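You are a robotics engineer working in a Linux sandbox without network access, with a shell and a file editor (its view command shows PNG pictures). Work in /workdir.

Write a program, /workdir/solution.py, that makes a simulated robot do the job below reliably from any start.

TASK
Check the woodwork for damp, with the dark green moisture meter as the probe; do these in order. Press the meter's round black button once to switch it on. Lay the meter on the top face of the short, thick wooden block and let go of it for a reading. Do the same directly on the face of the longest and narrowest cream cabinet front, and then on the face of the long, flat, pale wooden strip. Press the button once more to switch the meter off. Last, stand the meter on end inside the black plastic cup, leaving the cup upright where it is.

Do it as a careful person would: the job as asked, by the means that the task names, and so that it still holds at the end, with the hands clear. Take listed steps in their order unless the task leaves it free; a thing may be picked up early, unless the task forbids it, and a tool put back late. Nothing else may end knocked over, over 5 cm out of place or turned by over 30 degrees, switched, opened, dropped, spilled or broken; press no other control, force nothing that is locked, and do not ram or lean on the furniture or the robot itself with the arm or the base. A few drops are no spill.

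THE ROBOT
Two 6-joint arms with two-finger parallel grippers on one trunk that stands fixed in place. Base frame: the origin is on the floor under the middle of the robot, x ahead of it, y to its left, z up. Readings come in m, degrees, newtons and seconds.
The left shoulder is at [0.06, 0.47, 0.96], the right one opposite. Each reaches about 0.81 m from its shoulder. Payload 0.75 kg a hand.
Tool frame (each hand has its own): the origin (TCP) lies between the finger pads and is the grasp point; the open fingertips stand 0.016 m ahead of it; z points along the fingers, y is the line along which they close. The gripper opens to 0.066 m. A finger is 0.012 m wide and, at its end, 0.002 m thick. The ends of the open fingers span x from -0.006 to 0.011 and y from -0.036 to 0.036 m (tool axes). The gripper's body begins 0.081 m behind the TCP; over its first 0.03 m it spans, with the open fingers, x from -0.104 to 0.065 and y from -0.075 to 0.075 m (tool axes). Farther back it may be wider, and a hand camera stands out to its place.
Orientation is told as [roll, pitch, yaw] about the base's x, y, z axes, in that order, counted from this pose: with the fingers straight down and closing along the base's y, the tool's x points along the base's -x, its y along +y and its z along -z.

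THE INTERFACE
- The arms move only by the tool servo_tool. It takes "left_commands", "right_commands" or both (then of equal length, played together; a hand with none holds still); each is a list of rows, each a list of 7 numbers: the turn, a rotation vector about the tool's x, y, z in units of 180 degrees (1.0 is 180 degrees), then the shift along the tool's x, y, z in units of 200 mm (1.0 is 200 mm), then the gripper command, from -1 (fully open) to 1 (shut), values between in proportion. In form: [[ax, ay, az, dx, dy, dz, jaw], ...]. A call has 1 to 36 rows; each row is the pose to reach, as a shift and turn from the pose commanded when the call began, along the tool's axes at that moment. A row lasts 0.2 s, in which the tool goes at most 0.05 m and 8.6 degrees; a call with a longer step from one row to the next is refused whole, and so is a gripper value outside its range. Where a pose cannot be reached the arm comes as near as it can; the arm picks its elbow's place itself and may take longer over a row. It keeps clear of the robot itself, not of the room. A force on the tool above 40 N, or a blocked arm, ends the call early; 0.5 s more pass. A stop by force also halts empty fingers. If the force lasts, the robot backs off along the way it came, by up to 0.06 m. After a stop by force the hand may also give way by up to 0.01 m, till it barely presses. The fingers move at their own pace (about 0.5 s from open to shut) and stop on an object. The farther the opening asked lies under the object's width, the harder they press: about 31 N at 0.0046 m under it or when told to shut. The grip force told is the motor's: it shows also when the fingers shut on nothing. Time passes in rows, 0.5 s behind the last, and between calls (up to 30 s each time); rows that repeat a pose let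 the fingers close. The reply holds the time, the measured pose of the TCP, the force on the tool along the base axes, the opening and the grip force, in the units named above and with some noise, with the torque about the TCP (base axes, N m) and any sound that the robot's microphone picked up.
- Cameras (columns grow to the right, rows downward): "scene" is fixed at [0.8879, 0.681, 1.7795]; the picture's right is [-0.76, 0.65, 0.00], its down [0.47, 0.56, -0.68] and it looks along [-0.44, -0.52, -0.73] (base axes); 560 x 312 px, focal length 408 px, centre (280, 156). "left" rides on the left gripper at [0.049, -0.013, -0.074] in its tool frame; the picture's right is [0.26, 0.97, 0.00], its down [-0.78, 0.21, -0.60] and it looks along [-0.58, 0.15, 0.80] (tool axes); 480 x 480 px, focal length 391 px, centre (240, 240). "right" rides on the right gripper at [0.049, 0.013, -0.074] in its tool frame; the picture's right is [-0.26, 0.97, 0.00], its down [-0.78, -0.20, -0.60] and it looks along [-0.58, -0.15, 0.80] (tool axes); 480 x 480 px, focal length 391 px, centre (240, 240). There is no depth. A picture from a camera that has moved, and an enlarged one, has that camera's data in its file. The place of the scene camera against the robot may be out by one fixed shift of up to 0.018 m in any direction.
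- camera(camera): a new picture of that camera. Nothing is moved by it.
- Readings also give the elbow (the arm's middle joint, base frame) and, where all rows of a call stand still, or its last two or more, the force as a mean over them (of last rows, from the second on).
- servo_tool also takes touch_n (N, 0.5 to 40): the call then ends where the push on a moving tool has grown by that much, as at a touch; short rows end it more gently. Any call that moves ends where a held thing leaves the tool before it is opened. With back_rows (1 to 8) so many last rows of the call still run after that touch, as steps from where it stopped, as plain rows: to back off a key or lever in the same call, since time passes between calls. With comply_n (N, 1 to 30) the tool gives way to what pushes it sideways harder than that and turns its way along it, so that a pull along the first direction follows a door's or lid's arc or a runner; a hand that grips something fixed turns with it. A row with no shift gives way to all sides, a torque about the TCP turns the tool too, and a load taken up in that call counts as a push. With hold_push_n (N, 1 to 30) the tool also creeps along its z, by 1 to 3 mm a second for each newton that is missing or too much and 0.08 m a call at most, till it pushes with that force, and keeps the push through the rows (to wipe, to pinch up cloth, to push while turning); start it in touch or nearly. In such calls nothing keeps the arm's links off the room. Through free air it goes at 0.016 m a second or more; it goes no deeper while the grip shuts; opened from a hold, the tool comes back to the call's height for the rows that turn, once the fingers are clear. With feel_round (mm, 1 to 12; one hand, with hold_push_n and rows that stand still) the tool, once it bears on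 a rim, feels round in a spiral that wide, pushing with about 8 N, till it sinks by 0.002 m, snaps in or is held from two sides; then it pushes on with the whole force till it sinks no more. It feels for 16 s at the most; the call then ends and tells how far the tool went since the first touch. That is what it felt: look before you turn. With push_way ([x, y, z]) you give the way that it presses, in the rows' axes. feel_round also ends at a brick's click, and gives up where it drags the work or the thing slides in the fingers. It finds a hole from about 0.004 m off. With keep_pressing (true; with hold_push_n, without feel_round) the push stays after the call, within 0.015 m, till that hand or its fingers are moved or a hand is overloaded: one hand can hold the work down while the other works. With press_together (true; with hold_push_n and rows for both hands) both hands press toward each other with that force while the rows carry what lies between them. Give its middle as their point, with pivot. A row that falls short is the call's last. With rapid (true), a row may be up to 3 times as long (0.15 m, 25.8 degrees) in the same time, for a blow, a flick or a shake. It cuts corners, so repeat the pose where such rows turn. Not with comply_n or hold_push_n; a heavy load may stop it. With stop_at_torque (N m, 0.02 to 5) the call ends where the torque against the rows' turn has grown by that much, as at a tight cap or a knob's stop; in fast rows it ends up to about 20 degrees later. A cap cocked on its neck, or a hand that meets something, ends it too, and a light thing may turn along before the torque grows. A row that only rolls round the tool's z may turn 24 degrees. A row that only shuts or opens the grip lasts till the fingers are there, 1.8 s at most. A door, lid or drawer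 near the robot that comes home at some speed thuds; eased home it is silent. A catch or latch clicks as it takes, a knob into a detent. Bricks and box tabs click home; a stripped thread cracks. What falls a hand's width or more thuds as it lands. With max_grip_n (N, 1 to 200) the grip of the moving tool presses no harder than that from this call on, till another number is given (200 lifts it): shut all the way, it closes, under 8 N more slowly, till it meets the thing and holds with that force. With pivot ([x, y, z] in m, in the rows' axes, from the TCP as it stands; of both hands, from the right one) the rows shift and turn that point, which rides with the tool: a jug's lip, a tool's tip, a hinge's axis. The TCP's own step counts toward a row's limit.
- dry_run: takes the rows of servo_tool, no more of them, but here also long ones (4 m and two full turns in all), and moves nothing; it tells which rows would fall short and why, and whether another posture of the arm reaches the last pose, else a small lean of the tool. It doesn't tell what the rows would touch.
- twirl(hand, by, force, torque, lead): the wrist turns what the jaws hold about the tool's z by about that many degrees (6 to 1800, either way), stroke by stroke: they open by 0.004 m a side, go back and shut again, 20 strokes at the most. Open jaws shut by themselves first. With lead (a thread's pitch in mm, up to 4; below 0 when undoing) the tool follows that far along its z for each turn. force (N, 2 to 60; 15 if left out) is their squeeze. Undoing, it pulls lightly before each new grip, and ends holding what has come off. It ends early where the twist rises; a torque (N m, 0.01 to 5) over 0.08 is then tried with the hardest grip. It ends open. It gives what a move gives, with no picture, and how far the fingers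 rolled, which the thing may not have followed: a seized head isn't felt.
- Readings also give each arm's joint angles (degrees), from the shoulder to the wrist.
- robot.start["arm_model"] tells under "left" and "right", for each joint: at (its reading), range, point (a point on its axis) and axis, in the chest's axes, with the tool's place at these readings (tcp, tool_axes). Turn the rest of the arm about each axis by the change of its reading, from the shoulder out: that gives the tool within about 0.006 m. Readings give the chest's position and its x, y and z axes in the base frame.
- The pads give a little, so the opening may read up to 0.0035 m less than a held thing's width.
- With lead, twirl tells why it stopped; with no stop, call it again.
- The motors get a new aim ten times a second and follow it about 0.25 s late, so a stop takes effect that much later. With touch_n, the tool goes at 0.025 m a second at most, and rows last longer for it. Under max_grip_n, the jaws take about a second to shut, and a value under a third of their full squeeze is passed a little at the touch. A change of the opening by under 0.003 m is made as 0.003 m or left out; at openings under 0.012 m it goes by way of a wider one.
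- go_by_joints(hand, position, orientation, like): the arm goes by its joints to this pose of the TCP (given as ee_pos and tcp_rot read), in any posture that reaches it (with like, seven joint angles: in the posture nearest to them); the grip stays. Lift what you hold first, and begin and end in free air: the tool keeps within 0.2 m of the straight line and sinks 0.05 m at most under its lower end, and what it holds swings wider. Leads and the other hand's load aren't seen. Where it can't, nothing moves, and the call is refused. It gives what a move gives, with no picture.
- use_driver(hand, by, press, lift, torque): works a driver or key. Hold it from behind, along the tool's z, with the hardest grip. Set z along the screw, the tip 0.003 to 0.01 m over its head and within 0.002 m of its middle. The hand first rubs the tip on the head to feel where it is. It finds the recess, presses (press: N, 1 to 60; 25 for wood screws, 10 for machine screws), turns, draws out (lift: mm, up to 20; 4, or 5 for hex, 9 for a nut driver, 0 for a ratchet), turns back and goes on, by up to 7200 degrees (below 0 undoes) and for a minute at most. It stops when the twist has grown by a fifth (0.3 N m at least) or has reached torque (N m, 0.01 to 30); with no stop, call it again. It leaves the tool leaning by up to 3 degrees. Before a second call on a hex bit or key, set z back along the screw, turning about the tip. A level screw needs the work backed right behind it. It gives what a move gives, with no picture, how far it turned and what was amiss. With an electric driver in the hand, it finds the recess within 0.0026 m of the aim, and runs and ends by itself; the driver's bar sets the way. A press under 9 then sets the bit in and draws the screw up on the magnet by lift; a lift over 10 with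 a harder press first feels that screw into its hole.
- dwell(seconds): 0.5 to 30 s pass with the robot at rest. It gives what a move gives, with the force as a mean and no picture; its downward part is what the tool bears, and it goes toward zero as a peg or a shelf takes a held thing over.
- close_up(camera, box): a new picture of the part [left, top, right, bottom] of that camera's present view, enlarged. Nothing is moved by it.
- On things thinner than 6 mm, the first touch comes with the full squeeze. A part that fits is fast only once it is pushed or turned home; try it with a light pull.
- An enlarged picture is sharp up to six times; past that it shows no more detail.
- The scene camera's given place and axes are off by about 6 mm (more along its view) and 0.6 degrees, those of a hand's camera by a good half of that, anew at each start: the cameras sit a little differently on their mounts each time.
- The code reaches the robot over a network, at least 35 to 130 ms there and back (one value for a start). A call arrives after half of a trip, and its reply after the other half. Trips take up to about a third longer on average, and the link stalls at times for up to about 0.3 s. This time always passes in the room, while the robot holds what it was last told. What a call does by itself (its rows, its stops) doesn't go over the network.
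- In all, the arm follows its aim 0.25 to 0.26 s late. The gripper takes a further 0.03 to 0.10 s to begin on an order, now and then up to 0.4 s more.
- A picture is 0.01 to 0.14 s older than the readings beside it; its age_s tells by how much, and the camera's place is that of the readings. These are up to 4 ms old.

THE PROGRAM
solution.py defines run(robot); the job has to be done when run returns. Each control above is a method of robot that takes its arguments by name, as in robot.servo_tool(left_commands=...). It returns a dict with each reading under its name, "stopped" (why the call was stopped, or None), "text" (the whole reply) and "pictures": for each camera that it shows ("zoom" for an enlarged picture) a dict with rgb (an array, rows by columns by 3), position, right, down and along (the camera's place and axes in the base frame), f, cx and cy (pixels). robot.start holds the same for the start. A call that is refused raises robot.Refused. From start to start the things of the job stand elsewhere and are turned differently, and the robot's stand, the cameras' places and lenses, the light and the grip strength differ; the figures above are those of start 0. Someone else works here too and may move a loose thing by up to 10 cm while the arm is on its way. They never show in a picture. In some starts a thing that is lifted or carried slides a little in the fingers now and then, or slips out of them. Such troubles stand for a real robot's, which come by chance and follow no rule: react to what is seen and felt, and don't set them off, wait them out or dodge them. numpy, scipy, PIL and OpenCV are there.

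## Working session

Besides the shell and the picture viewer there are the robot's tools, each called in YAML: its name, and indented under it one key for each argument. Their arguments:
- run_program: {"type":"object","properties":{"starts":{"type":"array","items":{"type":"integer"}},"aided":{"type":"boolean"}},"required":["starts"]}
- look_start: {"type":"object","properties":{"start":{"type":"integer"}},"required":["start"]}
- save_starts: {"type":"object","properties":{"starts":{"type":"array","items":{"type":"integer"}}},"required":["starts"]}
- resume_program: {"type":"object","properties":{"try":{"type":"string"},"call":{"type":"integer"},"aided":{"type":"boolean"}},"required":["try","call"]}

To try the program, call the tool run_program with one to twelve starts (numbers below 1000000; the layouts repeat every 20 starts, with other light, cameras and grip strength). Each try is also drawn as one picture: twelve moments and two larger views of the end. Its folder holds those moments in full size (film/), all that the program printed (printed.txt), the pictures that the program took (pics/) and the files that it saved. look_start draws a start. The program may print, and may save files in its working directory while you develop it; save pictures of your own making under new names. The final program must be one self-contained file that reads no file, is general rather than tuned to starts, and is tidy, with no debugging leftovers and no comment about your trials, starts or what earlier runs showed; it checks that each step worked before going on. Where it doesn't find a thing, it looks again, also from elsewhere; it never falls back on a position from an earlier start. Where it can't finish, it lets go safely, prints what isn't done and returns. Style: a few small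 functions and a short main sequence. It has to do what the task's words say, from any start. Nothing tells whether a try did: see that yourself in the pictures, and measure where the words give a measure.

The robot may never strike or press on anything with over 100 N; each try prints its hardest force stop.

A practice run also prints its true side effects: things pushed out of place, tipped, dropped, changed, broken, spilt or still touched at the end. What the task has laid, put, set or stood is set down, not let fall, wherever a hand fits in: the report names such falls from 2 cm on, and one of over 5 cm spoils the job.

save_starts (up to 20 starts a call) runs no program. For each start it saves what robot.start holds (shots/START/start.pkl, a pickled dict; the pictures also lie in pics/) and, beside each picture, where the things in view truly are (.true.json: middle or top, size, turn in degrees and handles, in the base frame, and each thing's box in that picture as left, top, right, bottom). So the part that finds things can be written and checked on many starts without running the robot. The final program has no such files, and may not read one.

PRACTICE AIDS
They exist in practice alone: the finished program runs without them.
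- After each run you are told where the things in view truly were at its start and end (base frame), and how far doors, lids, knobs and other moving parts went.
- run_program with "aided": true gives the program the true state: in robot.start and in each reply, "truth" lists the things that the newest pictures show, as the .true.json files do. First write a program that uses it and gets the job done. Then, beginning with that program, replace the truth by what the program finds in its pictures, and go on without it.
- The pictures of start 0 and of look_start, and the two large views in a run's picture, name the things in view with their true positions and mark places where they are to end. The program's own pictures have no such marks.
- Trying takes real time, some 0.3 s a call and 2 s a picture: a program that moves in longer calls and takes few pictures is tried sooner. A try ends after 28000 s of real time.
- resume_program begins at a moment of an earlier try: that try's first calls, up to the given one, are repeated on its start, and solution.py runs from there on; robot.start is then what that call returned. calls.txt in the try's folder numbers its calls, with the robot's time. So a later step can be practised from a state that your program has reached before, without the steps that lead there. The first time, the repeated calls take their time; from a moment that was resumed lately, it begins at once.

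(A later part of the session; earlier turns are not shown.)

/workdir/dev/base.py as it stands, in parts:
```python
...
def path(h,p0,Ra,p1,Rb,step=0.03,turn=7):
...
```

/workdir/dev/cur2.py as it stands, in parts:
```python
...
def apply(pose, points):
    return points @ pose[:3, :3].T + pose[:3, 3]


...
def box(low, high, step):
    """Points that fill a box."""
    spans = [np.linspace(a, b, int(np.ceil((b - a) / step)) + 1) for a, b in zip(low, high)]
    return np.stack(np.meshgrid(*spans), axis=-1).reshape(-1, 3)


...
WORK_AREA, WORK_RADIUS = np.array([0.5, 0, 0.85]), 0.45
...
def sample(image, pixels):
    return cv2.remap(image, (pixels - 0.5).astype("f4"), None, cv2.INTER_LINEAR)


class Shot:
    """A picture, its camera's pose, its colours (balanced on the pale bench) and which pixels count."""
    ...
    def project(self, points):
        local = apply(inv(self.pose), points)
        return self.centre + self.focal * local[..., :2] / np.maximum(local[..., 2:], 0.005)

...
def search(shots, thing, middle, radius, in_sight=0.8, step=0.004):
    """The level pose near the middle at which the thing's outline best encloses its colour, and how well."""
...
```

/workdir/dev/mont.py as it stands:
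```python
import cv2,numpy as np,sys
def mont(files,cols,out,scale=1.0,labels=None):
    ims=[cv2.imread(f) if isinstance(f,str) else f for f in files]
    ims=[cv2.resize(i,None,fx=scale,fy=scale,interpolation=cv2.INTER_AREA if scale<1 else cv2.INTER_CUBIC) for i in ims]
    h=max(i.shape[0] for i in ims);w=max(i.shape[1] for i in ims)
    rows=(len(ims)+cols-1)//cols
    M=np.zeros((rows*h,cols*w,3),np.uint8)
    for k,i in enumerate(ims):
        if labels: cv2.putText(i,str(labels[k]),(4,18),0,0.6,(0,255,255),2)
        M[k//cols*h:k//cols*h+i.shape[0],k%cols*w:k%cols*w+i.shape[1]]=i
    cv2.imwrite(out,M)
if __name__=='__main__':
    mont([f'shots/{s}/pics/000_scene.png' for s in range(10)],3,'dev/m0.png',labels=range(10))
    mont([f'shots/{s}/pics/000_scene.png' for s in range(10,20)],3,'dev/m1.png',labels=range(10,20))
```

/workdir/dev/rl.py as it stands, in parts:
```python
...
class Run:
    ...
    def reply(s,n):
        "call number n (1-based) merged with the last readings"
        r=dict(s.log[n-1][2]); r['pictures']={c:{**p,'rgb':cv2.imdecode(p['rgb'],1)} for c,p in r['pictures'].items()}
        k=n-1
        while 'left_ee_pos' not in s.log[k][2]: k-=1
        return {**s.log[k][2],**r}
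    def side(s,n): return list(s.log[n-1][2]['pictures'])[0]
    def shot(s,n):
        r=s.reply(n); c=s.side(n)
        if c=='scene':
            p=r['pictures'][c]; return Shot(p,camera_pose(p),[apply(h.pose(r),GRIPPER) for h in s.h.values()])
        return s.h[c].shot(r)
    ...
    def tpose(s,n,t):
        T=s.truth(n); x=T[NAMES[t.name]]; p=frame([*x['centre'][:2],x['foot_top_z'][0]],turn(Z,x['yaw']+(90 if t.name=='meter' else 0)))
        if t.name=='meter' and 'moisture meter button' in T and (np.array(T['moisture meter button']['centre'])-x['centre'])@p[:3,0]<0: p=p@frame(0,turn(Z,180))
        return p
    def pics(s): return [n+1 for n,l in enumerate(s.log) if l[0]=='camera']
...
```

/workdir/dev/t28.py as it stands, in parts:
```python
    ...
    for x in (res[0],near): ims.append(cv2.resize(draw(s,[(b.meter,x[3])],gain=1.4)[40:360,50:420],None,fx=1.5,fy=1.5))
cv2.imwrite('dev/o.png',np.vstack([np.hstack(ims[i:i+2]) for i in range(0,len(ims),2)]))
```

run_program:
  starts: [160,161,162,163,164,165,166,167,168,169,170,171]
  aided: true

```text
start 160: the program ran to its end; ended at 458 s after 275 calls; force stops 0; side effects: none; picture: runs/025_start160/film.png
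truly, at the start (base frame, m): moisture meter button middle [0.445, -0.248, 0.889], slid to -0.0 (shut 0.0, open 0.004); moisture meter middle [0.457, -0.256, 0.871], turned -123.0 degrees; glued corner block middle [0.682, -0.27, 0.877], turned -12.0 degrees; narrow cabinet front middle [0.405, 0.228, 0.848], turned 88.0 degrees; maple stile middle [0.418, 0.08, 0.859], turned 89.0 degrees; black plastic cup middle [0.555, -0.129, 0.887], turned 90.0 degrees; right hinge arm middle [0.316, -0.289, 0.89], turned to -0.0 degrees (shut 0.0, open 80.0); short cabinet front middle [0.471, 0.142, 0.829], turned 89.0 degrees
truly, at the end (base frame, m): moisture meter button middle [0.541, -0.128, 0.917], slid to -0.0 (shut 0.0, open 0.004); moisture meter middle [0.559, -0.128, 0.903], turned 91.0 degrees; glued corner block middle [0.682, -0.27, 0.877], turned -11.0 degrees; narrow cabinet front middle [0.405, 0.228, 0.848], turned 88.0 degrees; maple stile middle [0.418, 0.08, 0.859], turned 89.0 degrees; black plastic cup middle [0.558, -0.128, 0.887], turned 91.0 degrees; right hinge arm middle [0.316, -0.289, 0.89], turned to -0.0 degrees (shut 0.0, open 80.0); left hinge arm middle [0.32, -0.67, 0.89], turned to -0.0 degrees (shut 0.0, open 80.0); plain cabinet front middle [0.526, -0.505, 0.829], turned 89.0 degrees; hinged cabinet front middle [0.553, -0.485, 0.85], turned 91.0 degrees
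truly, parts that move: moisture meter button slides from 0 (shut) to 4 (open) mm: -0 at the start, -0 to -0 on the way, -0 at the end; right hinge arm turns from 0 (shut) to 80 (open) degrees: -0 at the start, -0 to -0 on the way, -0 at the end; left hinge arm turns from 0 (shut) to 80 (open) degrees: -0 at the start, -0 to -0 on the way, -0 at the end

start 161: the program ran to its end; ended at 456 s after 283 calls; force stops 0; side effects: none; picture: runs/025_start161/film.png
truly, at the start (base frame, m): moisture meter button middle [0.409, -0.375, 0.889], slid to -0.0 (shut 0.0, open 0.004); moisture meter middle [0.423, -0.377, 0.871], turned -97.0 degrees; glued corner block middle [0.681, -0.377, 0.877], turned -21.0 degrees; narrow cabinet front middle [0.405, 0.078, 0.848], turned 88.0 degrees; maple stile middle [0.418, -0.069, 0.859], turned 89.0 degrees; black plastic cup middle [0.555, -0.278, 0.887], turned 90.0 degrees; right hinge arm middle [0.317, -0.439, 0.89], turned to -0.0 degrees (shut 0.0, open 80.0)
truly, at the end (base frame, m): moisture meter button middle [0.546, -0.291, 0.917], slid to -0.0 (shut 0.0, open 0.004); moisture meter middle [0.555, -0.276, 0.903], turned 150.0 degrees; glued corner block middle [0.681, -0.377, 0.877], turned -21.0 degrees; narrow cabinet front middle [0.405, 0.078, 0.848], turned 88.0 degrees; maple stile middle [0.418, -0.069, 0.859], turned 89.0 degrees; black plastic cup middle [0.555, -0.276, 0.887], turned 90.0 degrees; right hinge arm middle [0.317, -0.439, 0.89], turned to -0.0 degrees (shut 0.0, open 80.0); left hinge arm middle [0.321, -0.82, 0.89], turned to -0.0 degrees (shut 0.0, open 80.0)
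truly, parts that move: moisture meter button slides from 0 (shut) to 4 (open) mm: -0 at the start, -0 to -0 on the way, -0 at the end; right hinge arm turns from 0 (shut) to 80 (open) degrees: -0 at the start, -0 to -0 on the way, -0 at the end; left hinge arm turns from 0 (shut) to 80 (open) degrees: -0 at the start, -0 to -0 on the way, -0 at the end

start 162: the program ran to its end; ended at 750 s after 407 calls; force stops 0; side effects: none; picture: runs/025_start162/film.png
truly, at the start (base frame, m): moisture meter button middle [0.598, -0.352, 0.889], slid to -0.0 (shut 0.0, open 0.004); moisture meter middle [0.584, -0.352, 0.871], turned 89.0 degrees; glued corner block middle [0.731, -0.353, 0.877], turned -73.0 degrees; narrow cabinet front middle [0.405, 0.128, 0.848], turned 88.0 degrees; maple stile middle [0.418, -0.02, 0.859], turned 89.0 degrees; black plastic cup middle [0.555, -0.229, 0.887], turned 90.0 degrees; left hinge arm middle [0.32, -0.77, 0.89], turned to -0.0 degrees (shut 0.0, open 80.0); right hinge arm middle [0.316, -0.389, 0.89], turned to -0.0 degrees (shut 0.0, open 80.0); plain cabinet front middle [0.526, -0.605, 0.829], turned 89.0 degrees
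truly, at the end (base frame, m): moisture meter button middle [0.598, -0.352, 0.889], slid to -0.0 (shut 0.0, open 0.004); moisture meter middle [0.584, -0.352, 0.871], turned 89.0 degrees; glued corner block middle [0.731, -0.353, 0.877], turned -73.0 degrees; narrow cabinet front middle [0.405, 0.128, 0.848], turned 88.0 degrees; maple stile middle [0.418, -0.02, 0.859], turned 89.0 degrees; black plastic cup middle [0.555, -0.229, 0.887], turned 90.0 degrees; right hinge arm middle [0.316, -0.389, 0.89], turned to -0.0 degrees (shut 0.0, open 80.0); hinged cabinet front middle [0.553, -0.585, 0.85], turned 91.0 degrees; plain cabinet front middle [0.526, -0.605, 0.829], turned 89.0 degrees
truly, parts that move: moisture meter button slides from 0 (shut) to 4 (open) mm: -0 at the start, -0 to -0 on the way, -0 at the end; left hinge arm turns from 0 (shut) to 80 (open) degrees: -0 at the start, -0 to -0 on the way, -0 at the end; right hinge arm turns from 0 (shut) to 80 (open) degrees: -0 at the start, -0 to -0 on the way, -0 at the end
[67 116s] MISHAP the meter is not to be found
[135 243s] MISHAP the meter is not to be found
[202 370s] MISHAP the meter is not to be found
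[271 496s] MISHAP the meter is not to be found
[338 620s] MISHAP the meter is not to be found
[405 744s] MISHAP the meter is not to be found
Stopped: the meter is not to be found. Not done: finding the things, switching the meter on, the reading on the block, the reading on the cabinet front, the reading on its panel, the reading on the strip, switching the meter off, standing the meter in the cup.

start 163: the program ran to its end; ended at 454 s after 275 calls; force stops 0; side effects: none; picture: runs/025_start163/film.png
truly, at the start (base frame, m): moisture meter button middle [0.606, -0.287, 0.889], slid to -0.0 (shut 0.0, open 0.004); moisture meter middle [0.62, -0.289, 0.871], turned -97.0 degrees; glued corner block middle [0.73, -0.3, 0.877], turned -94.0 degrees; narrow cabinet front middle [0.455, 0.178, 0.848], turned 88.0 degrees; maple stile middle [0.468, 0.03, 0.859], turned 89.0 degrees; black plastic cup middle [0.605, -0.179, 0.887], turned 90.0 degrees; right hinge arm middle [0.366, -0.339, 0.89], turned to -0.0 degrees (shut 0.0, open 80.0); short cabinet front middle [0.521, 0.092, 0.829], turned 89.0 degrees
truly, at the end (base frame, m): moisture meter button middle [0.593, -0.195, 0.917], slid to -0.0 (shut 0.0, open 0.004); moisture meter middle [0.602, -0.18, 0.903], turned 150.0 degrees; glued corner block middle [0.73, -0.3, 0.877], turned -94.0 degrees; narrow cabinet front middle [0.455, 0.178, 0.848], turned 88.0 degrees; maple stile middle [0.468, 0.031, 0.859], turned 89.0 degrees; black plastic cup middle [0.602, -0.179, 0.887], turned 91.0 degrees; right hinge arm middle [0.366, -0.339, 0.89], turned to -0.0 degrees (shut 0.0, open 80.0); left hinge arm middle [0.37, -0.72, 0.89], turned to -0.0 degrees (shut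 0.0, open 80.0)
truly, parts that move: moisture meter button slides from 0 (shut) to 4 (open) mm: -0 at the start, -0 to -0 on the way, -0 at the end; right hinge arm turns from 0 (shut) to 80 (open) degrees: -0 at the start, -0 to -0 on the way, -0 at the end; left hinge arm turns from 0 (shut) to 80 (open) degrees: -0 at the start, -0 to -0 on the way, -0 at the end

start 164: the program ran to its end; ended at 440 s after 272 calls; force stops 0; side effects: none; picture: runs/025_start164/film.png
truly, at the start (base frame, m): moisture meter button middle [0.595, -0.361, 0.889], slid to -0.0 (shut 0.0, open 0.004); moisture meter middle [0.582, -0.356, 0.871], turned 69.0 degrees; glued corner block middle [0.727, -0.327, 0.877], turned 4.0 degrees; narrow cabinet front middle [0.405, 0.128, 0.848], turned 88.0 degrees; maple stile middle [0.418, -0.02, 0.859], turned 89.0 degrees; black plastic cup middle [0.555, -0.229, 0.887], turned 90.0 degrees; right hinge arm middle [0.316, -0.389, 0.89], turned to -0.0 degrees (shut 0.0, open 80.0)
truly, at the end (base frame, m): moisture meter button middle [0.538, -0.228, 0.889], slid to -0.0 (shut 0.0, open 0.004); moisture meter middle [0.556, -0.231, 0.903], turned -100.0 degrees; glued corner block middle [0.727, -0.327, 0.877], turned 4.0 degrees; narrow cabinet front middle [0.405, 0.128, 0.848], turned 88.0 degrees; maple stile middle [0.418, -0.019, 0.859], turned 89.0 degrees; black plastic cup middle [0.556, -0.231, 0.887], turned 89.0 degrees; right hinge arm middle [0.316, -0.389, 0.89], turned to -0.0 degrees (shut 0.0, open 80.0); left hinge arm middle [0.32, -0.77, 0.89], turned to -0.0 degrees (shut 0.0, open 80.0); hinged cabinet front middle [0.553, -0.585, 0.85], turned 91.0 degrees; plain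 cabinet front middle [0.526, -0.605, 0.829], turned 89.0 degrees
truly, parts that move: moisture meter button slides from 0 (shut) to 4 (open) mm: -0 at the start, -0 to -0 on the way, -0 at the end; right hinge arm turns from 0 (shut) to 80 (open) degrees: -0 at the start, -0 to -0 on the way, -0 at the end; left hinge arm turns from 0 (shut) to 80 (open) degrees: -0 at the start, -0 to -0 on the way, -0 at the end

start 165: the program ran to its end; ended at 515 s after 320 calls; force stops 0; side effects: none; picture: runs/025_start165/film.png
truly, at the start (base frame, m): moisture meter button middle [0.443, -0.235, 0.889], slid to -0.0 (shut 0.0, open 0.004); moisture meter middle [0.456, -0.229, 0.871], turned -65.0 degrees; glued corner block middle [0.663, -0.247, 0.877], turned 124.0 degrees; narrow cabinet front middle [0.455, 0.228, 0.848], turned 88.0 degrees; maple stile middle [0.468, 0.08, 0.859], turned 89.0 degrees; black plastic cup middle [0.605, -0.129, 0.887], turned 90.0 degrees; right hinge arm middle [0.366, -0.289, 0.89], turned to -0.0 degrees (shut 0.0, open 80.0); short cabinet front middle [0.521, 0.142, 0.829], turned 89.0 degrees
truly, at the end (base frame, m): moisture meter button middle [0.591, -0.129, 0.917], slid to -0.0 (shut 0.0, open 0.004); moisture meter middle [0.609, -0.129, 0.903], turned 90.0 degrees; glued corner block middle [0.663, -0.247, 0.877], turned 124.0 degrees; narrow cabinet front middle [0.455, 0.228, 0.848], turned 88.0 degrees; maple stile middle [0.468, 0.08, 0.859], turned 89.0 degrees; black plastic cup middle [0.609, -0.128, 0.887], turned 90.0 degrees; right hinge arm middle [0.366, -0.289, 0.89], turned to -0.0 degrees (shut 0.0, open 80.0); left hinge arm middle [0.37, -0.67, 0.89],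 turned to -0.0 degrees (shut 0.0, open 80.0)
truly, parts that move: moisture meter button slides from 0 (shut) to 4 (open) mm: -0 at the start, -0 to -0 on the way, -0 at the end; right hinge arm turns from 0 (shut) to 80 (open) degrees: -0 at the start, -0 to -0 on the way, -0 at the end; left hinge arm turns from 0 (shut) to 80 (open) degrees: -0 at the start, -0 to -0 on the way, -0 at the end
[250 411s] MISHAP the meter slipped from the fingers
[266 433s] MISHAP the meter is not where it was

start 166: the program ran to its end; ended at 488 s after 290 calls; force stops 1, the hardest at 40 N; side effects: none; picture: runs/025_start166/film.png
truly, at the start (base frame, m): moisture meter button middle [0.394, -0.344, 0.889], slid to -0.0 (shut 0.0, open 0.004); moisture meter middle [0.404, -0.354, 0.871], turned -136.0 degrees; glued corner block middle [0.723, -0.318, 0.877], turned 152.0 degrees; narrow cabinet front middle [0.405, 0.128, 0.848], turned 88.0 degrees; maple stile middle [0.418, -0.02, 0.859], turned 89.0 degrees; black plastic cup middle [0.555, -0.229, 0.887], turned 90.0 degrees; right hinge arm middle [0.316, -0.389, 0.89], turned to -0.0 degrees (shut 0.0, open 80.0)
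truly, at the end (base frame, m): moisture meter button middle [0.54, -0.219, 0.889], slid to -0.0 (shut 0.0, open 0.004); moisture meter middle [0.553, -0.231, 0.903], turned -130.0 degrees; glued corner block middle [0.723, -0.318, 0.877], turned 152.0 degrees; narrow cabinet front middle [0.405, 0.128, 0.848], turned 88.0 degrees; maple stile middle [0.418, -0.02, 0.859], turned 89.0 degrees; black plastic cup middle [0.553, -0.23, 0.887], turned 90.0 degrees; right hinge arm middle [0.316, -0.389, 0.89], turned to -0.0 degrees (shut 0.0, open 80.0)
truly, parts that move: moisture meter button slides from 0 (shut) to 4 (open) mm: -0 at the start, -0 to 3.7 on the way, -0 at the end; right hinge arm turns from 0 (shut) to 80 (open) degrees: -0 at the start, -0 to -0 on the way, -0 at the end
[64 132s] MISHAP the display did not change

start 167: the program ran to its end; ended at 367 s after 205 calls; force stops 0; side effects: none; picture: runs/025_start167/film.png
truly, at the start (base frame, m): moisture meter button middle [0.465, -0.211, 0.889], slid to -0.0 (shut 0.0, open 0.004); moisture meter middle [0.466, -0.225, 0.871], turned -176.0 degrees; glued corner block middle [0.646, -0.255, 0.877], turned 87.0 degrees; narrow cabinet front middle [0.405, 0.228, 0.848], turned 88.0 degrees; maple stile middle [0.418, 0.08, 0.859], turned 89.0 degrees; black plastic cup middle [0.555, -0.129, 0.887], turned 90.0 degrees; right hinge arm middle [0.316, -0.289, 0.89], turned to -0.0 degrees (shut 0.0, open 80.0); short cabinet front middle [0.471, 0.142, 0.829], turned 89.0 degrees
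truly, at the end (base frame, m): moisture meter middle [0.431, -0.118, 0.878], turned 7.0 degrees; glued corner block middle [0.646, -0.255, 0.877], turned 87.0 degrees; narrow cabinet front middle [0.405, 0.228, 0.848], turned 88.0 degrees; maple stile middle [0.418, 0.08, 0.859], turned 89.0 degrees; black plastic cup middle [0.556, -0.126, 0.887], turned 90.0 degrees; right hinge arm middle [0.316, -0.289, 0.89], turned to -0.0 degrees (shut 0.0, open 80.0); left hinge arm middle [0.32, -0.67, 0.89], turned to -0.0 degrees (shut 0.0, open 80.0); plain cabinet front middle [0.526, -0.505, 0.829], turned 89.0 degrees; hinged cabinet front middle [0.553, -0.485, 0.85], turned 91.0 degrees
truly, parts that move: moisture meter button slides from 0 (shut) to 4 (open) mm: -0 at the start, -0 to 1 on the way, 1 at the end; right hinge arm turns from 0 (shut) to 80 (open) degrees: -0 at the start, -0 to -0 on the way, -0 at the end; left hinge arm turns from 0 (shut) to 80 (open) degrees: -0 at the start, -0 to -0 on the way, -0 at the end
[125 233s] MISHAP the meter slipped from the fingers
[136 250s] MISHAP the meter is not where it was
[147 267s] MISHAP the meter is not where it was
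[166 303s] MISHAP the meter is not to be found
[186 334s] MISHAP the meter is not to be found
[204 363s] MISHAP the meter is not to be found
Stopped: the meter is not to be found. Not done: the reading on the cabinet front, the reading on its panel, the reading on the strip, switching the meter off, standing the meter in the cup.

start 168: the program ran to its end; ended at 463 s after 272 calls; force stops 0; side effects: none; picture: runs/025_start168/film.png
truly, at the start (base frame, m): moisture meter button middle [0.399, -0.315, 0.89], slid to -0.0 (shut 0.0, open 0.004); moisture meter middle [0.39, -0.327, 0.873], turned 142.0 degrees; glued corner block middle [0.646, -0.375, 0.877], turned 161.0 degrees; narrow cabinet front middle [0.405, 0.128, 0.848], turned 88.0 degrees; maple stile middle [0.418, -0.019, 0.859], turned 89.0 degrees; black plastic cup middle [0.555, -0.228, 0.887], turned 90.0 degrees; right hinge arm middle [0.317, -0.389, 0.89], turned to -0.0 degrees (shut 0.0, open 80.0); hinged cabinet front middle [0.553, -0.585, 0.85], turned 91.0 degrees; plain cabinet front middle [0.526, -0.605, 0.829], turned 89.0 degrees
truly, at the end (base frame, m): moisture meter button middle [0.537, -0.218, 0.917], slid to -0.0 (shut 0.0, open 0.004); moisture meter middle [0.551, -0.23, 0.903], turned 51.0 degrees; glued corner block middle [0.646, -0.375, 0.877], turned 162.0 degrees; narrow cabinet front middle [0.405, 0.128, 0.848], turned 88.0 degrees; maple stile middle [0.418, -0.019, 0.859], turned 89.0 degrees; black plastic cup middle [0.551, -0.23, 0.887], turned 91.0 degrees; right hinge arm middle [0.317, -0.389, 0.89], turned to -0.0 degrees (shut 0.0, open 80.0); left hinge arm middle [0.321, -0.77, 0.89], turned to -0.0 degrees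 (shut 0.0, open 80.0); hinged cabinet front middle [0.553, -0.585, 0.85], turned 91.0 degrees; plain cabinet front middle [0.526, -0.605, 0.829], turned 89.0 degrees
truly, parts that move: moisture meter button slides from 0 (shut) to 4 (open) mm: -0 at the start, -0 to -0 on the way, -0 at the end; right hinge arm turns from 0 (shut) to 80 (open) degrees: -0 at the start, -0 to -0 on the way, -0 at the end; left hinge arm turns from 0 (shut) to 80 (open) degrees: -0 at the start, -0 to -0 on the way, -0 at the end

start 169: the program ran to its end; ended at 473 s after 273 calls; force stops 0; side effects: none; picture: runs/025_start169/film.png
truly, at the start (base frame, m): moisture meter button middle [0.452, -0.257, 0.889], slid to -0.0 (shut 0.0, open 0.004); moisture meter middle [0.466, -0.253, 0.871], turned -72.0 degrees; glued corner block middle [0.695, -0.244, 0.877], turned 128.0 degrees; narrow cabinet front middle [0.405, 0.228, 0.848], turned 88.0 degrees; maple stile middle [0.418, 0.08, 0.859], turned 89.0 degrees; black plastic cup middle [0.555, -0.129, 0.887], turned 90.0 degrees; right hinge arm middle [0.316, -0.289, 0.89], turned to -0.0 degrees (shut 0.0, open 80.0); short cabinet front middle [0.471, 0.142, 0.829], turned 89.0 degrees
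truly, at the end (base frame, m): moisture meter button middle [0.538, -0.129, 0.917], slid to -0.0 (shut 0.0, open 0.004); moisture meter middle [0.556, -0.129, 0.903], turned 90.0 degrees; glued corner block middle [0.695, -0.244, 0.877], turned 128.0 degrees; narrow cabinet front middle [0.405, 0.228, 0.848], turned 88.0 degrees; maple stile middle [0.418, 0.08, 0.859], turned 89.0 degrees; black plastic cup middle [0.555, -0.129, 0.887], turned 90.0 degrees; right hinge arm middle [0.316, -0.289, 0.89], turned to -0.0 degrees (shut 0.0, open 80.0); left hinge arm middle [0.32, -0.67, 0.89], turned to -0.0 degrees (shut 0.0, open 80.0); plain cabinet front middle [0.526, -0.505, 0.829], turned 89.0 degrees; hinged cabinet front middle [0.553, -0.485, 0.85], turned 91.0 degrees
truly, parts that move: moisture meter button slides from 0 (shut) to 4 (open) mm: -0 at the start, -0 to -0 on the way, -0 at the end; right hinge arm turns from 0 (shut) to 80 (open) degrees: -0 at the start, -0 to -0 on the way, -0 at the end; left hinge arm turns from 0 (shut) to 80 (open) degrees: -0 at the start, -0 to -0 on the way, -0 at the end

start 170: the program ran to its end; ended at 466 s after 280 calls; force stops 1, the hardest at 40 N; side effects: none; picture: runs/025_start170/film.png
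truly, at the start (base frame, m): moisture meter button middle [0.438, -0.228, 0.889], slid to -0.0 (shut 0.0, open 0.004); moisture meter middle [0.452, -0.232, 0.871], turned -108.0 degrees; glued corner block middle [0.744, -0.269, 0.877], turned 25.0 degrees; narrow cabinet front middle [0.455, 0.228, 0.848], turned 88.0 degrees; maple stile middle [0.468, 0.08, 0.859], turned 89.0 degrees; black plastic cup middle [0.605, -0.129, 0.887], turned 90.0 degrees; right hinge arm middle [0.366, -0.289, 0.89], turned to -0.0 degrees (shut 0.0, open 80.0); short cabinet front middle [0.521, 0.142, 0.829], turned 89.0 degrees
truly, at the end (base frame, m): moisture meter button middle [0.586, -0.13, 0.917], slid to -0.0 (shut 0.0, open 0.004); moisture meter middle [0.603, -0.13, 0.903], turned 90.0 degrees; glued corner block middle [0.744, -0.269, 0.877], turned 25.0 degrees; narrow cabinet front middle [0.455, 0.228, 0.848], turned 88.0 degrees; maple stile middle [0.468, 0.08, 0.859], turned 89.0 degrees; black plastic cup middle [0.604, -0.13, 0.887], turned 89.0 degrees; right hinge arm middle [0.366, -0.289, 0.89], turned to -0.0 degrees (shut 0.0, open 80.0); left hinge arm middle [0.37, -0.67, 0.89], turned to -0.0 degrees (shut 0.0, open 80.0)
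truly, parts that move: moisture meter button slides from 0 (shut) to 4 (open) mm: -0 at the start, -0 to -0 on the way, -0 at the end; right hinge arm turns from 0 (shut) to 80 (open) degrees: -0 at the start, -0 to -0 on the way, -0 at the end; left hinge arm turns from 0 (shut) to 80 (open) degrees: -0 at the start, -0 to -0 on the way, -0 at the end

start 171: the program ran to its end; ended at 487 s after 300 calls; force stops 1, the hardest at 40 N; side effects: none; picture: runs/025_start171/film.png
truly, at the start (base frame, m): moisture meter button middle [0.523, -0.384, 0.889], slid to -0.0 (shut 0.0, open 0.004); moisture meter middle [0.513, -0.395, 0.871], turned 137.0 degrees; glued corner block middle [0.683, -0.363, 0.877], turned 167.0 degrees; narrow cabinet front middle [0.405, 0.078, 0.848], turned 88.0 degrees; maple stile middle [0.418, -0.07, 0.859], turned 89.0 degrees; black plastic cup middle [0.555, -0.279, 0.887], turned 90.0 degrees; right hinge arm middle [0.316, -0.439, 0.89], turned to -0.0 degrees (shut 0.0, open 80.0); short cabinet front middle [0.471, -0.008, 0.829], turned 89.0 degrees
truly, at the end (base frame, m): moisture meter button middle [0.547, -0.263, 0.889], slid to -0.0 (shut 0.0, open 0.004); moisture meter middle [0.556, -0.279, 0.903], turned -150.0 degrees; glued corner block middle [0.683, -0.363, 0.877], turned 167.0 degrees; narrow cabinet front middle [0.405, 0.078, 0.848], turned 88.0 degrees; maple stile middle [0.418, -0.07, 0.859], turned 89.0 degrees; black plastic cup middle [0.556, -0.279, 0.887], turned 90.0 degrees; right hinge arm middle [0.316, -0.439, 0.89], turned to -0.0 degrees (shut 0.0, open 80.0); left hinge arm middle [0.32, -0.82, 0.89], turned to -0.0 degrees (shut 0.0, open 80.0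)
truly, parts that move: moisture meter button slides from 0 (shut) to 4 (open) mm: -0 at the start, -0 to -0 on the way, -0 at the end; right hinge arm turns from 0 (shut) to 80 (open) degrees: -0 at the start, -0 to -0 on the way, -0 at the end; left hinge arm turns from 0 (shut) to 80 (open) degrees: -0 at the start, -0 to -0 on the way, -0 at the end
[156 267s] MISHAP the meter slipped from the fingers
```

```bash
cd /workdir; head -60 runs/025_start162/notes.txt | cut -c1-200; echo; sed -n '/== the reading on the cabinet front/,$p' runs/025_start167/notes.txt | cut -c1-220 | head -60; cat dev/rl.py
```

```text
[0 0s] == finding the things
[24 38s] cal left 330 [  6.   2.  -1. -15.  12.  52.   2.   2.  -0.]
[24 38s] rec strip [0.86]
[24 38s]     strip q 0.82 at [ 0.416 -0.023  0.859] yaw -91 err [-2.1 -3.2  0.5] -0.1 tilt 0
[26 47s]     cabinet front q 0.80 at [0.402 0.122 0.848] yaw 89 err [-2.9 -5.8  0.3] 0.6 tilt 0
[47 80s] cal right 1082 [-24.   3.  -1.  65.  18.  -2.  -2.   1.  -0.]
[47 80s] rec meter [0.04]
[47 80s] rec meter [0.02 0.04 0.04 0.05 0.06]
[50 90s] rec meter [0.06]
[50 90s] rec meter [0.08 0.12 0.06 0.14 0.43]
[50 90s]     meter q 0.17 at [ 0.572 -0.313  0.901] yaw -17 err [-11.9  38.9  30. ] -15.5 tilt 0
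[54 94s] rec meter [0.07]
[54 94s] rec meter [0.06 0.08 0.07 0.1  0.21]
[54 94s]     meter q -0.35 at [ 0.585 -0.302  0.914] yaw -149 err [ 0.8 49.7 43.3] 31.5 tilt 0
[60 105s] rec meter [0.05]
[60 105s] rec meter [0.07 0.08 0.05 0.06 0.08]
[67 116s] rec meter [-0.01]
[67 116s] rec meter [-0.01 -0.02 -0.01 -0.02 -0.03]
[67 116s] MISHAP the meter is not to be found
[92 158s] cal left 389 [  6.   2.  -2. -16.  15.  46.  -1.   3.  -0.]
[92 158s] rec strip [0.86]
[92 158s]     strip q 0.81 at [ 0.415 -0.022  0.86 ] yaw -91 err [-3.  -2.3  0.8] -0.2 tilt 0
[94 168s]     cabinet front q 0.80 at [0.402 0.125 0.85 ] yaw 88 err [-3.  -3.2  1.6] 0.3 tilt 0
[115 205s] cal right 1145 [-25.   3.  -1.  66.  18.  -5.  -0.   1.   0.]
[115 205s] rec meter [0.04]
[115 205s] rec meter [0.03 0.04 0.04 0.06 0.06]
[118 215s] rec meter [0.09]
[118 215s] rec meter [0.12 0.08 0.09 0.11 0.11]
[121 218s] rec meter [0.08]
[121 218s] rec meter [0.06 0.07 0.08 0.05 0.13]
[128 229s] rec meter [0.13]
[128 229s] rec meter [0.1  0.09 0.13 0.18 0.31]
[128 229s]     meter q -0.42 at [ 0.593 -0.33   0.892] yaw 19 err [ 8.7 21.7 21.2] 20.1 tilt 0
[135 243s] rec meter [-0.03]
[135 243s] rec meter [-0.03 -0.03 -0.03 -0.03 -0.03]
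[135 243s] MISHAP the meter is not to be found
[160 287s] cal left 415 [  6.   2.  -2. -16.  14.  46.  -0.   3.  -0.]
[160 287s] rec strip [0.86]
[160 287s]     strip q 0.85 at [ 0.415 -0.023  0.86 ] yaw 89 err [-2.7 -2.6  0.7] -0.1 tilt 0
[162 297s]     cabinet front q 0.79 at [0.402 0.124 0.849] yaw 88 err [-3.1 -4.4  1.4] 0.5 tilt 0
[183 336s] cal right 1034 [-24.   3.  -1.  66.  18.  -2.  -2.   1.  -0.]
[183 336s] rec meter [0.06]
[183 336s] rec meter [0.03 0.04 0.06 0.06 0.06]
[186 344s] rec meter [0.05]
[186 344s] rec meter [0.06 0.05 0.05 0.03 0.15]
[186 344s]     meter q -0.13 at [ 0.574 -0.279  0.903] yaw -50 err [-9.8 73.3 32.1] 41.2 tilt 0
[189 348s] rec meter [0.08]
[189 348s] rec meter [0.08 0.1  0.08 0.06 0.07]
[195 358s] rec meter [0.07]
[195 358s] rec meter [0.08 0.08 0.07 0.13 0.21]
[195 358s]     meter q -0.15 at [ 0.604 -0.309  0.899] yaw -112 err [19.7 43.4 28.4] -21.2 tilt 0
[202 370s] rec meter [-0.03]
[202 370s] rec meter [-0.02 -0.03 -0.03 -0.03 -0.03]
[202 370s] MISHAP the meter is not to be found
[227 412s] cal left 386 [  6.   2.  -2. -17.  14.  41.  -4.   3.  -0.]
[227 412s] rec strip [0.85]
[227 412s]     strip q 0.83 at [ 0.416 -0.022  0.86 ] yaw 89 err [-2.4 -2.4  0.7] -0.4 tilt 0
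[229 422s]     cabinet front q 0.80 at [0.403 0.124 0.849] yaw 88 err [-2.3 -4.1  1. ] 0.3 tilt 0
[250 459s] cal right 1123 [-25.   3.  -1.  67.  18.  -3.  -1.  -0.   0.]
[250 459s] rec meter [0.06]

[106 199s] == the reading on the cabinet front
[109 206s] rec meter [0.84]
[109 206s]     meter q 0.74 at [ 0.65  -0.242  0.909] yaw 43 err [ 4.2 -0.8 -0.5] 0.7 tilt 0
[109 206s] plan right cabinet front 78.8 lean 26 tip [-0.024  0.     0.009] posture [  0.45  21.25  40.06 -46.03]
[113 213s]     meter q 0.81 at [ 0.65  -0.241  0.908] yaw 43 err [ 4.2  0.1 -1.4] 0.7 tilt 0
[120 224s] sink 0 [-0.2 -0.7 -1.1] [2.4, 0.9, 6.0]
[125 233s] STOP stopped in row 12 (right hand): the held thing left the tool; the commanded pose is now the measured
[125 233s] MISHAP the meter slipped from the fingers
[130 241s] rec meter [0.77]
[130 241s]     meter q 0.32 at [ 0.434 -0.115  0.872] yaw 97 err [ 3.3  2.5 -6.1] 0.0 tilt 171
[130 241s] rec meter [0.55 0.72 0.77 0.68 0.58]
[130 241s]     meter q 0.43 at [ 0.434 -0.118  0.879] yaw -83 err [ 2.8 -0.4  0.6] 0.4 tilt 171
[133 245s] rec meter [0.78]
[133 245s]     meter q 0.36 at [ 0.434 -0.116  0.872] yaw 98 err [ 3.3  1.6 -6.1] 0.8 tilt 171
[133 245s] rec meter [0.67 0.78 0.78 0.71 0.63]
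[133 245s]     meter q 0.51 at [ 0.434 -0.118  0.878] yaw -83 err [ 3.2  0.1 -0.5] -0.1 tilt 171
[133 245s] plan right cabinet front 55.0 lean 0 tip [0.    0.    0.009] posture [  0.56  -0.    78.83 -25.47]
[136 250s]     meter q 0.50 at [ 0.434 -0.12   0.878] yaw -82 err [ 3.  -2.3 -0.3] 0.6 tilt 171
[136 250s] MISHAP the meter is not where it was
[141 258s] rec meter [0.75]
[141 258s]     meter q 0.50 at [ 0.435 -0.118  0.877] yaw -83 err [ 3.6  0.1 -0.5] 0.0 tilt 171
[141 258s] rec meter [0.63 0.76 0.75 0.66 0.55]
[141 258s]     meter q 0.46 at [ 0.435 -0.118  0.877] yaw -83 err [ 3.8  0.2 -1.4] -0.4 tilt 171
[144 262s] rec meter [0.75]
[144 262s]     meter q 0.48 at [ 0.435 -0.118  0.877] yaw -84 err [ 3.7  0.  -0.5] -0.7 tilt 171
[144 262s] rec meter [0.72 0.78 0.75 0.68 0.6 ]
[144 262s]     meter q 0.50 at [ 0.435 -0.118  0.874] yaw -84 err [ 4.1  0.3 -3.7] -0.6 tilt 171
[144 262s] plan right cabinet front 55.1 lean 0 tip [0.    0.    0.009] posture [  0.56  -0.    78.83 -25.47]
[147 267s]     meter q 0.52 at [ 0.433 -0.12   0.878] yaw -83 err [ 2.5 -2.2 -0. ] 0.3 tilt 171
[147 267s] MISHAP the meter is not where it was
[152 275s] rec meter [0.76]
[152 275s]     meter q 0.40 at [ 0.436 -0.118  0.874] yaw -84 err [ 4.5  0.  -3.5] -1.3 tilt 171
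[152 275s] rec meter [0.59 0.78 0.76 0.69 0.56]
[152 275s]     meter q 0.49 at [ 0.435 -0.118  0.876] yaw -83 err [ 3.6  0.  -2. ] 0.1 tilt 171
[155 279s] rec meter [0.75]
[155 279s]     meter q 0.47 at [ 0.435 -0.118  0.874] yaw -84 err [ 4.5  0.4 -3.6] -0.8 tilt 171
[155 279s] rec meter [0.68 0.78 0.75 0.69 0.61]
[155 279s]     meter q 0.47 at [ 0.435 -0.118  0.875] yaw -84 err [ 4.5  0.4 -3.4] -0.8 tilt 171
[161 292s] rec meter [0.79]
[161 292s]     meter q 0.23 at [ 0.438 -0.113  0.863] yaw -86 err [  6.8   5.5 -14.9] -2.8 tilt 171
[161 292s] rec meter [0.58 0.73 0.79 0.76 0.67]
[161 292s]     meter q 0.49 at [ 0.43  -0.123  0.892] yaw -86 err [-1.3 -4.8 13.7] -3.4 tilt 171
[166 303s] rec meter [-0.04]
[166 303s] rec meter [-0.04 -0.04 -0.04 -0.04 -0.04]
[166 303s] MISHAP the meter is not to be found
[171 310s] rec meter [-0.04]
[171 310s] rec meter [-0.04 -0.04 -0.04 -0.04 -0.04]
[175 314s] rec meter [-0.04]
[175 314s] rec meter [-0.04 -0.04 -0.04 -0.04 -0.04]
[181 326s] rec meter [0.78]
[181 326s]     meter q 0.27 at [ 0.438 -0.113  0.863] yaw 95 err [  6.8   4.5 -14.9] -2.3 tilt 171
[181 326s] rec meter [0.6  0.75 0.78 0.77 0.69]
[181 326s]     meter q 0.48 at [ 0.434 -0.117  0.878] yaw -85 err [2.7 0.6 0.3] -2.2 tilt 171
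[186 334s] rec meter [0.34]
[186 334s]     meter q -0.21 at [ 0.443 -0.158  0.863] yaw -73 err [ 12.  -39.8 -15. ] 9.6 tilt 171
[186 334s] rec meter [0.17 0.24 0.34 0.46 0.5 ]
[186 334s]     meter q 0.28 at [ 0.441 -0.15   0.893] yaw 100 err [ 10.5 -32.4  15.5] 3.0 tilt 171
[186 334s] MISHAP the meter is not to be found
[191 342s] rec meter [0.44]
[191 342s]     meter q 0.13 at [ 0.439 -0.162  0.863] yaw 106 err [  8.1 -43.9 -15. ] 9.4 tilt 171
import sys,time,pickle,glob; sys.path.insert(0,'dev')
import cur2
from cur2 import *
from mont import mont
NAMES=cur2._NAMES
class Fake:
    def __init__(s,start): s.start=start
class Run:
    def __init__(s,name):
        s.start,s.log,cal,clut=pickle.load(open(f'runs/{name}/log.pkl','rb')); s.b=Bench(Fake(s.start)); s.b.clutter=clut
        s.h={'left':s.b.left,'right':s.b.right}
        for k,h in s.h.items(): h.errors,h.mount,h.cast=(*cal[k],None)[:3]
    def reply(s,n):
        "call number n (1-based) merged with the last readings"
        r=dict(s.log[n-1][2]); r['pictures']={c:{**p,'rgb':cv2.imdecode(p['rgb'],1)} for c,p in r['pictures'].items()}
        k=n-1
        while 'left_ee_pos' not in s.log[k][2]: k-=1
        return {**s.log[k][2],**r}
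    def side(s,n): return list(s.log[n-1][2]['pictures'])[0]
    def shot(s,n):
        r=s.reply(n); c=s.side(n)
        if c=='scene':
            p=r['pictures'][c]; return Shot(p,camera_pose(p),[apply(h.pose(r),GRIPPER) for h in s.h.values()])
        return s.h[c].shot(r)
    def truth(s,n):
        T={}
        for k in range(n):
            T.update({t['name']:t for t in s.log[k][2].get('truth') or []})
        return T
    def tpose(s,n,t):
        T=s.truth(n); x=T[NAMES[t.name]]; p=frame([*x['centre'][:2],x['foot_top_z'][0]],turn(Z,x['yaw']+(90 if t.name=='meter' else 0)))
        if t.name=='meter' and 'moisture meter button' in T and (np.array(T['moisture meter button']['centre'])-x['centre'])@p[:3,0]<0: p=p@frame(0,turn(Z,180))
        return p
    def pics(s): return [n+1 for n,l in enumerate(s.log) if l[0]=='camera']
    def calls(s,a,b,side):
        for n in range(a,b+1):
            name,k,r=s.log[n-1]
            if side+'_ee_pos' not in r: print(n,name); continue
            rows=k.get(side+'_commands'); p=s.h[side].pose(r)
            print(n,name,len(rows) if rows else '',(np.array(rows[-1][3:6])*200).round(1) if rows else '',{a:b for a,b in k.items() if 'commands' not in a},'tip',(apply(p,TIP)*1000).round(1),'F',r[side+'_force'],r[side+'_gripper_width'],(r['stopped'] or '')[:70],r.get('heard') or '')
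def draw(shot,ts=(),gain=1):
    im=cv2.cvtColor(np.clip(shot.image*gain,0,255).astype('u1'),cv2.COLOR_RGB2BGR); im[shot.seen==0]//=2
    for k,(t,p) in enumerate(ts):
        P,U,N,_=edges(shot,t,p,2)
        for u in shot.project(apply(p,P)): cv2.circle(im,tuple(np.round((u-.5)*8).astype(int)),7,[(0,0,255),(0,255,255),(255,255,0)][k%3],-1,cv2.LINE_AA,3)
    return im
```

View /workdir/runs/025_start167/film.png

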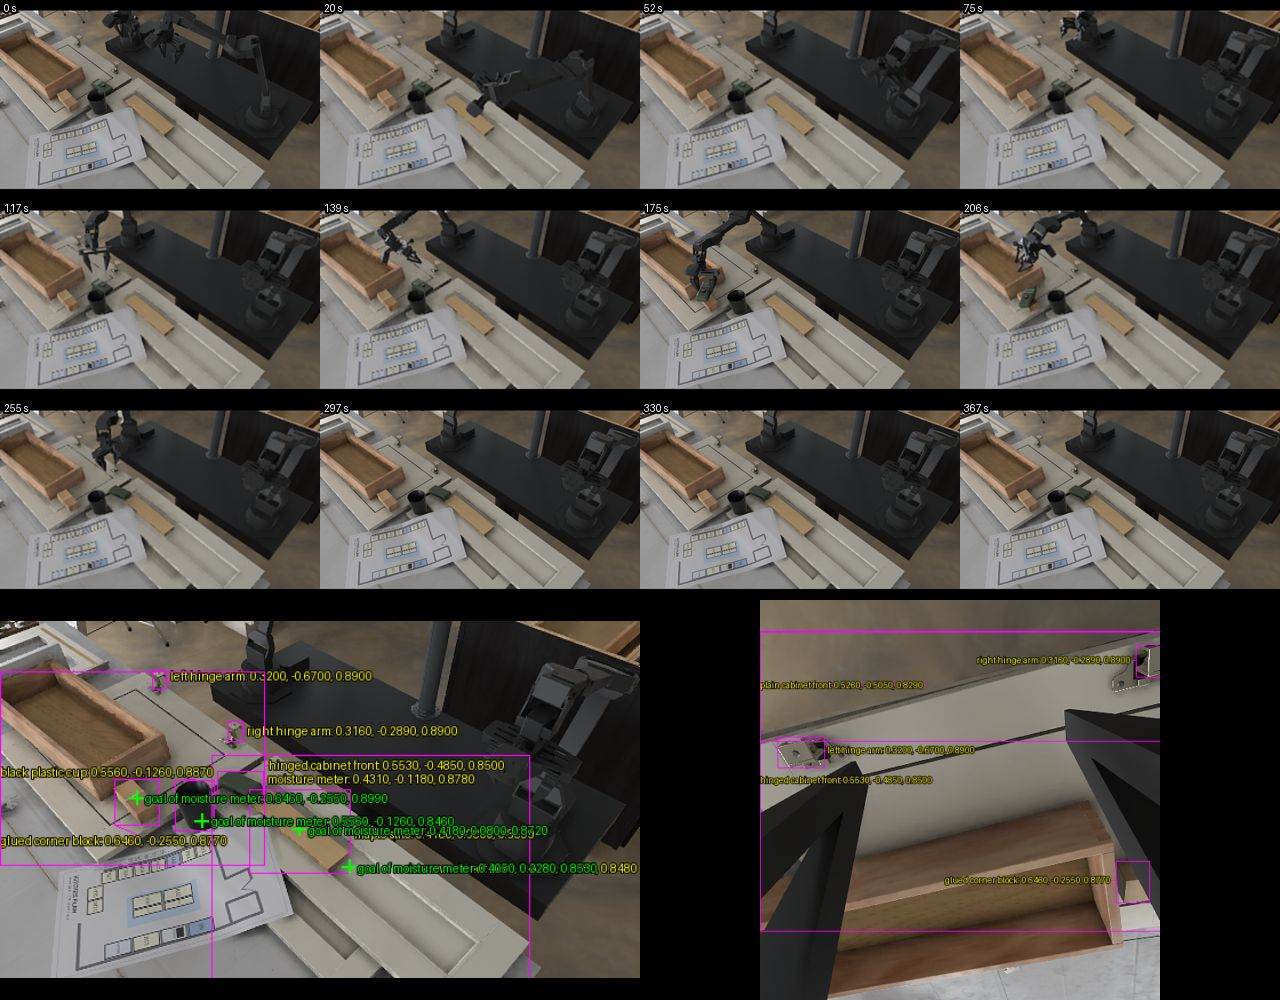

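```bash
cd /workdir; cat > dev/t34.py <<'E'
import sys; sys.path.insert(0,'dev')
from rl import *
r=Run('025_start162')
print(r.pics()[:24], r.h['right'].cast, r.h['left'].cast)
ims=[]
for n in [p for p in r.pics() if 26<p<56]:
    s=r.shot(n)
    if r.side(n)=='scene': continue
    t=r.b.meter; p=r.tpose(n,t)
    px=s.project(apply(p,box((-0.015,-0.02,0.026),(0.0,0.02,0.026),0.002)))[None]
    print(n,s.cast.round(2), Shot(r.reply(n)['pictures']['right'],s.pose).cast.round(2), np.median(sample(s.image,px)[0],axis=0).round(1))
    ims.append(cv2.cvtColor(s.image.astype('u1'),cv2.COLOR_RGB2BGR)); ims.append(np.dstack([s.colours['green']*255]*3).astype('u1'))
ims=ims[:16]
cv2.imwrite('dev/o.png',cv2.resize(np.vstack([np.hstack(ims[i:i+4]) for i in range(0,16,4)]),None,fx=.6,fy=.6,interpolation=cv2.INTER_AREA))
E
python3 dev/t34.py
```

```text
[3, 6, 9, 12, 15, 18, 21, 24, 26, 29, 32, 35, 38, 41, 44, 47, 50, 54, 56, 60, 63, 67, 71, 74] [ 0.02653217  0.         -0.02286625] [-0.04782581  0.         -0.03113317]
29 [ 0.03  0.   -0.02] [ 0.03  0.   -0.03] [63.2 65.9 51.3]
32 [ 0.03  0.   -0.02] [ 0.03  0.   -0.02] [56.9 59.3 46.9]
35 [ 0.03  0.   -0.02] [ 0.03  0.   -0.02] [65.9 68.7 54.4]
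38 [ 0.03  0.   -0.02] [ 0.02  0.   -0.02] [66.1 68.  55. ]
41 [ 0.03  0.   -0.02] [ 0.03  0.   -0.03] [55.4 58.2 45.2]
44 [ 0.03  0.   -0.02] [ 0.02  0.   -0.02] [61.6 64.4 50.8]
47 [ 0.03  0.   -0.02] [ 0.02  0.   -0.03] [60.9 63.9 49.9]
50 [ 0.03  0.   -0.02] [ 0.02  0.   -0.01] [26.1 27.3 20.9]
54 [ 0.03  0.   -0.02] [ 0.02  0.   -0.01] [59.7 62.2 48.3]
```

View /workdir/dev/o.png

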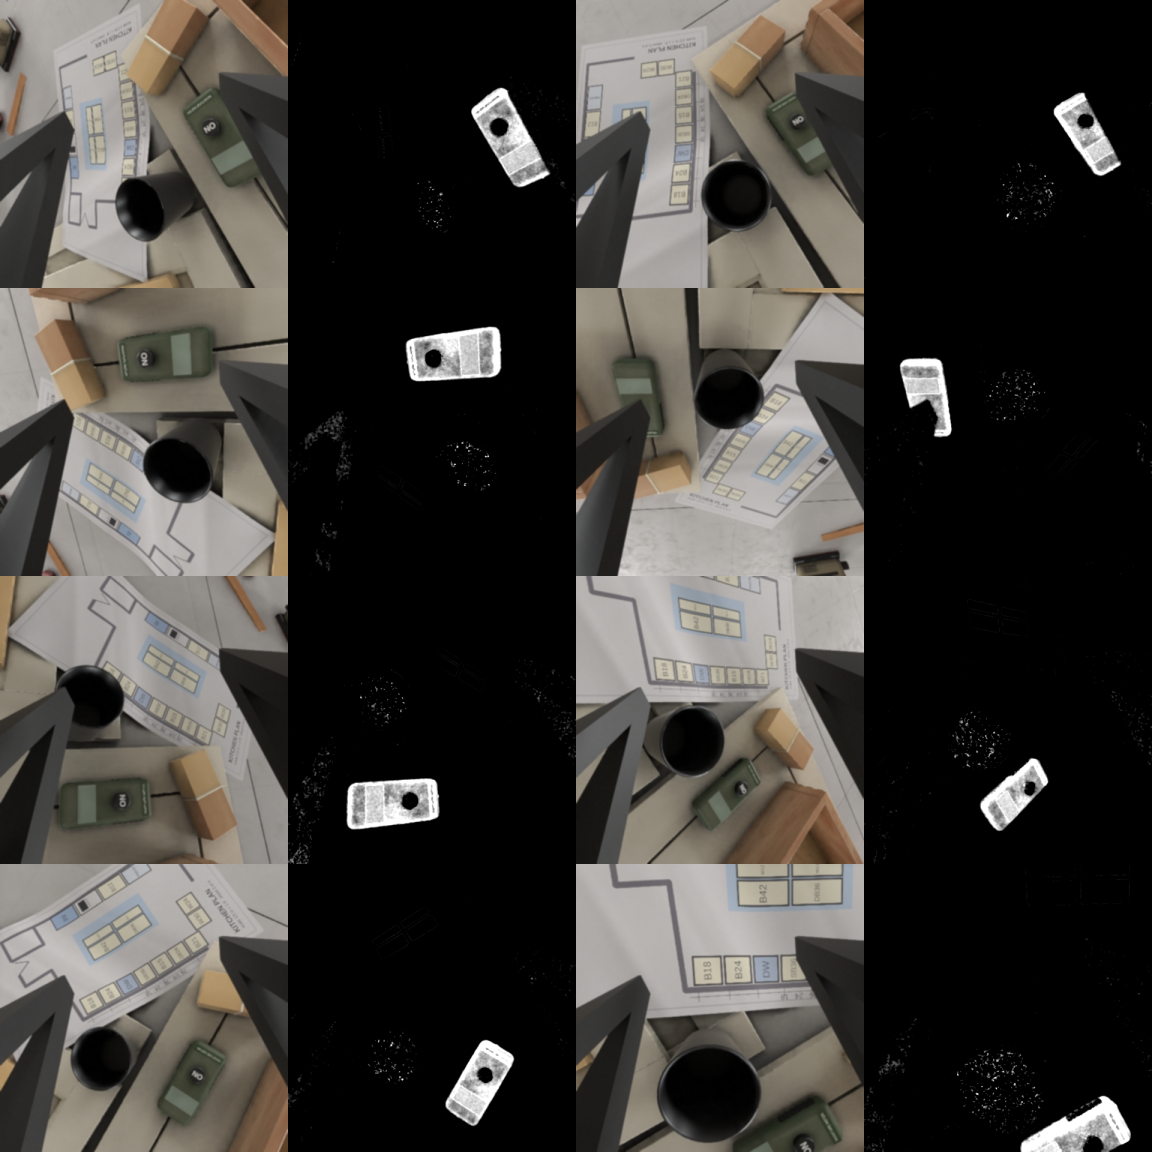

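```bash
cd /workdir; cat > dev/t35.py <<'E'
import sys; sys.path.insert(0,'dev')
from rl import *
r=Run('025_start162')
ims=[]
for n in [p for p in r.pics() if r.side(p)=='scene'][:3]:
    s=r.shot(n)
    pose,sc=search([s],r.b.meter,WORK_AREA,WORK_RADIUS,step=0.005)
    print(n,pose[:3,3].round(3),sc,search([s],r.b.meter,r.tpose(n,r.b.meter)[:3,3],0.02,step=0.005)[1], s.cast)
    ims.append(np.hstack([cv2.cvtColor(s.image.astype('u1'),cv2.COLOR_RGB2BGR),np.dstack([s.colours['green']*255]*3).astype('u1')]))
cv2.imwrite('dev/o.png',np.vstack(ims))
print([ (n,l[0]) for n,l in enumerate(r.log[:8],1)])
E
python3 dev/t35.py
```

```text
3 [ 0.6  -0.18  0.85] -0.025554847 -0.123816326 [ 0.02717257  0.         -0.03049326]
26 [ 0.62 -0.21  0.85] -0.028362688 -0.13212807 [ 0.02741289  0.         -0.03043985]
56 [ 0.61 -0.17  0.85] -0.03199629 -0.13434304 [ 0.0276165   0.         -0.03029537]
[(1, 'servo_tool'), (2, 'servo_tool'), (3, 'camera'), (4, 'servo_tool'), (5, 'dwell'), (6, 'camera'), (7, 'servo_tool'), (8, 'dwell')]
```

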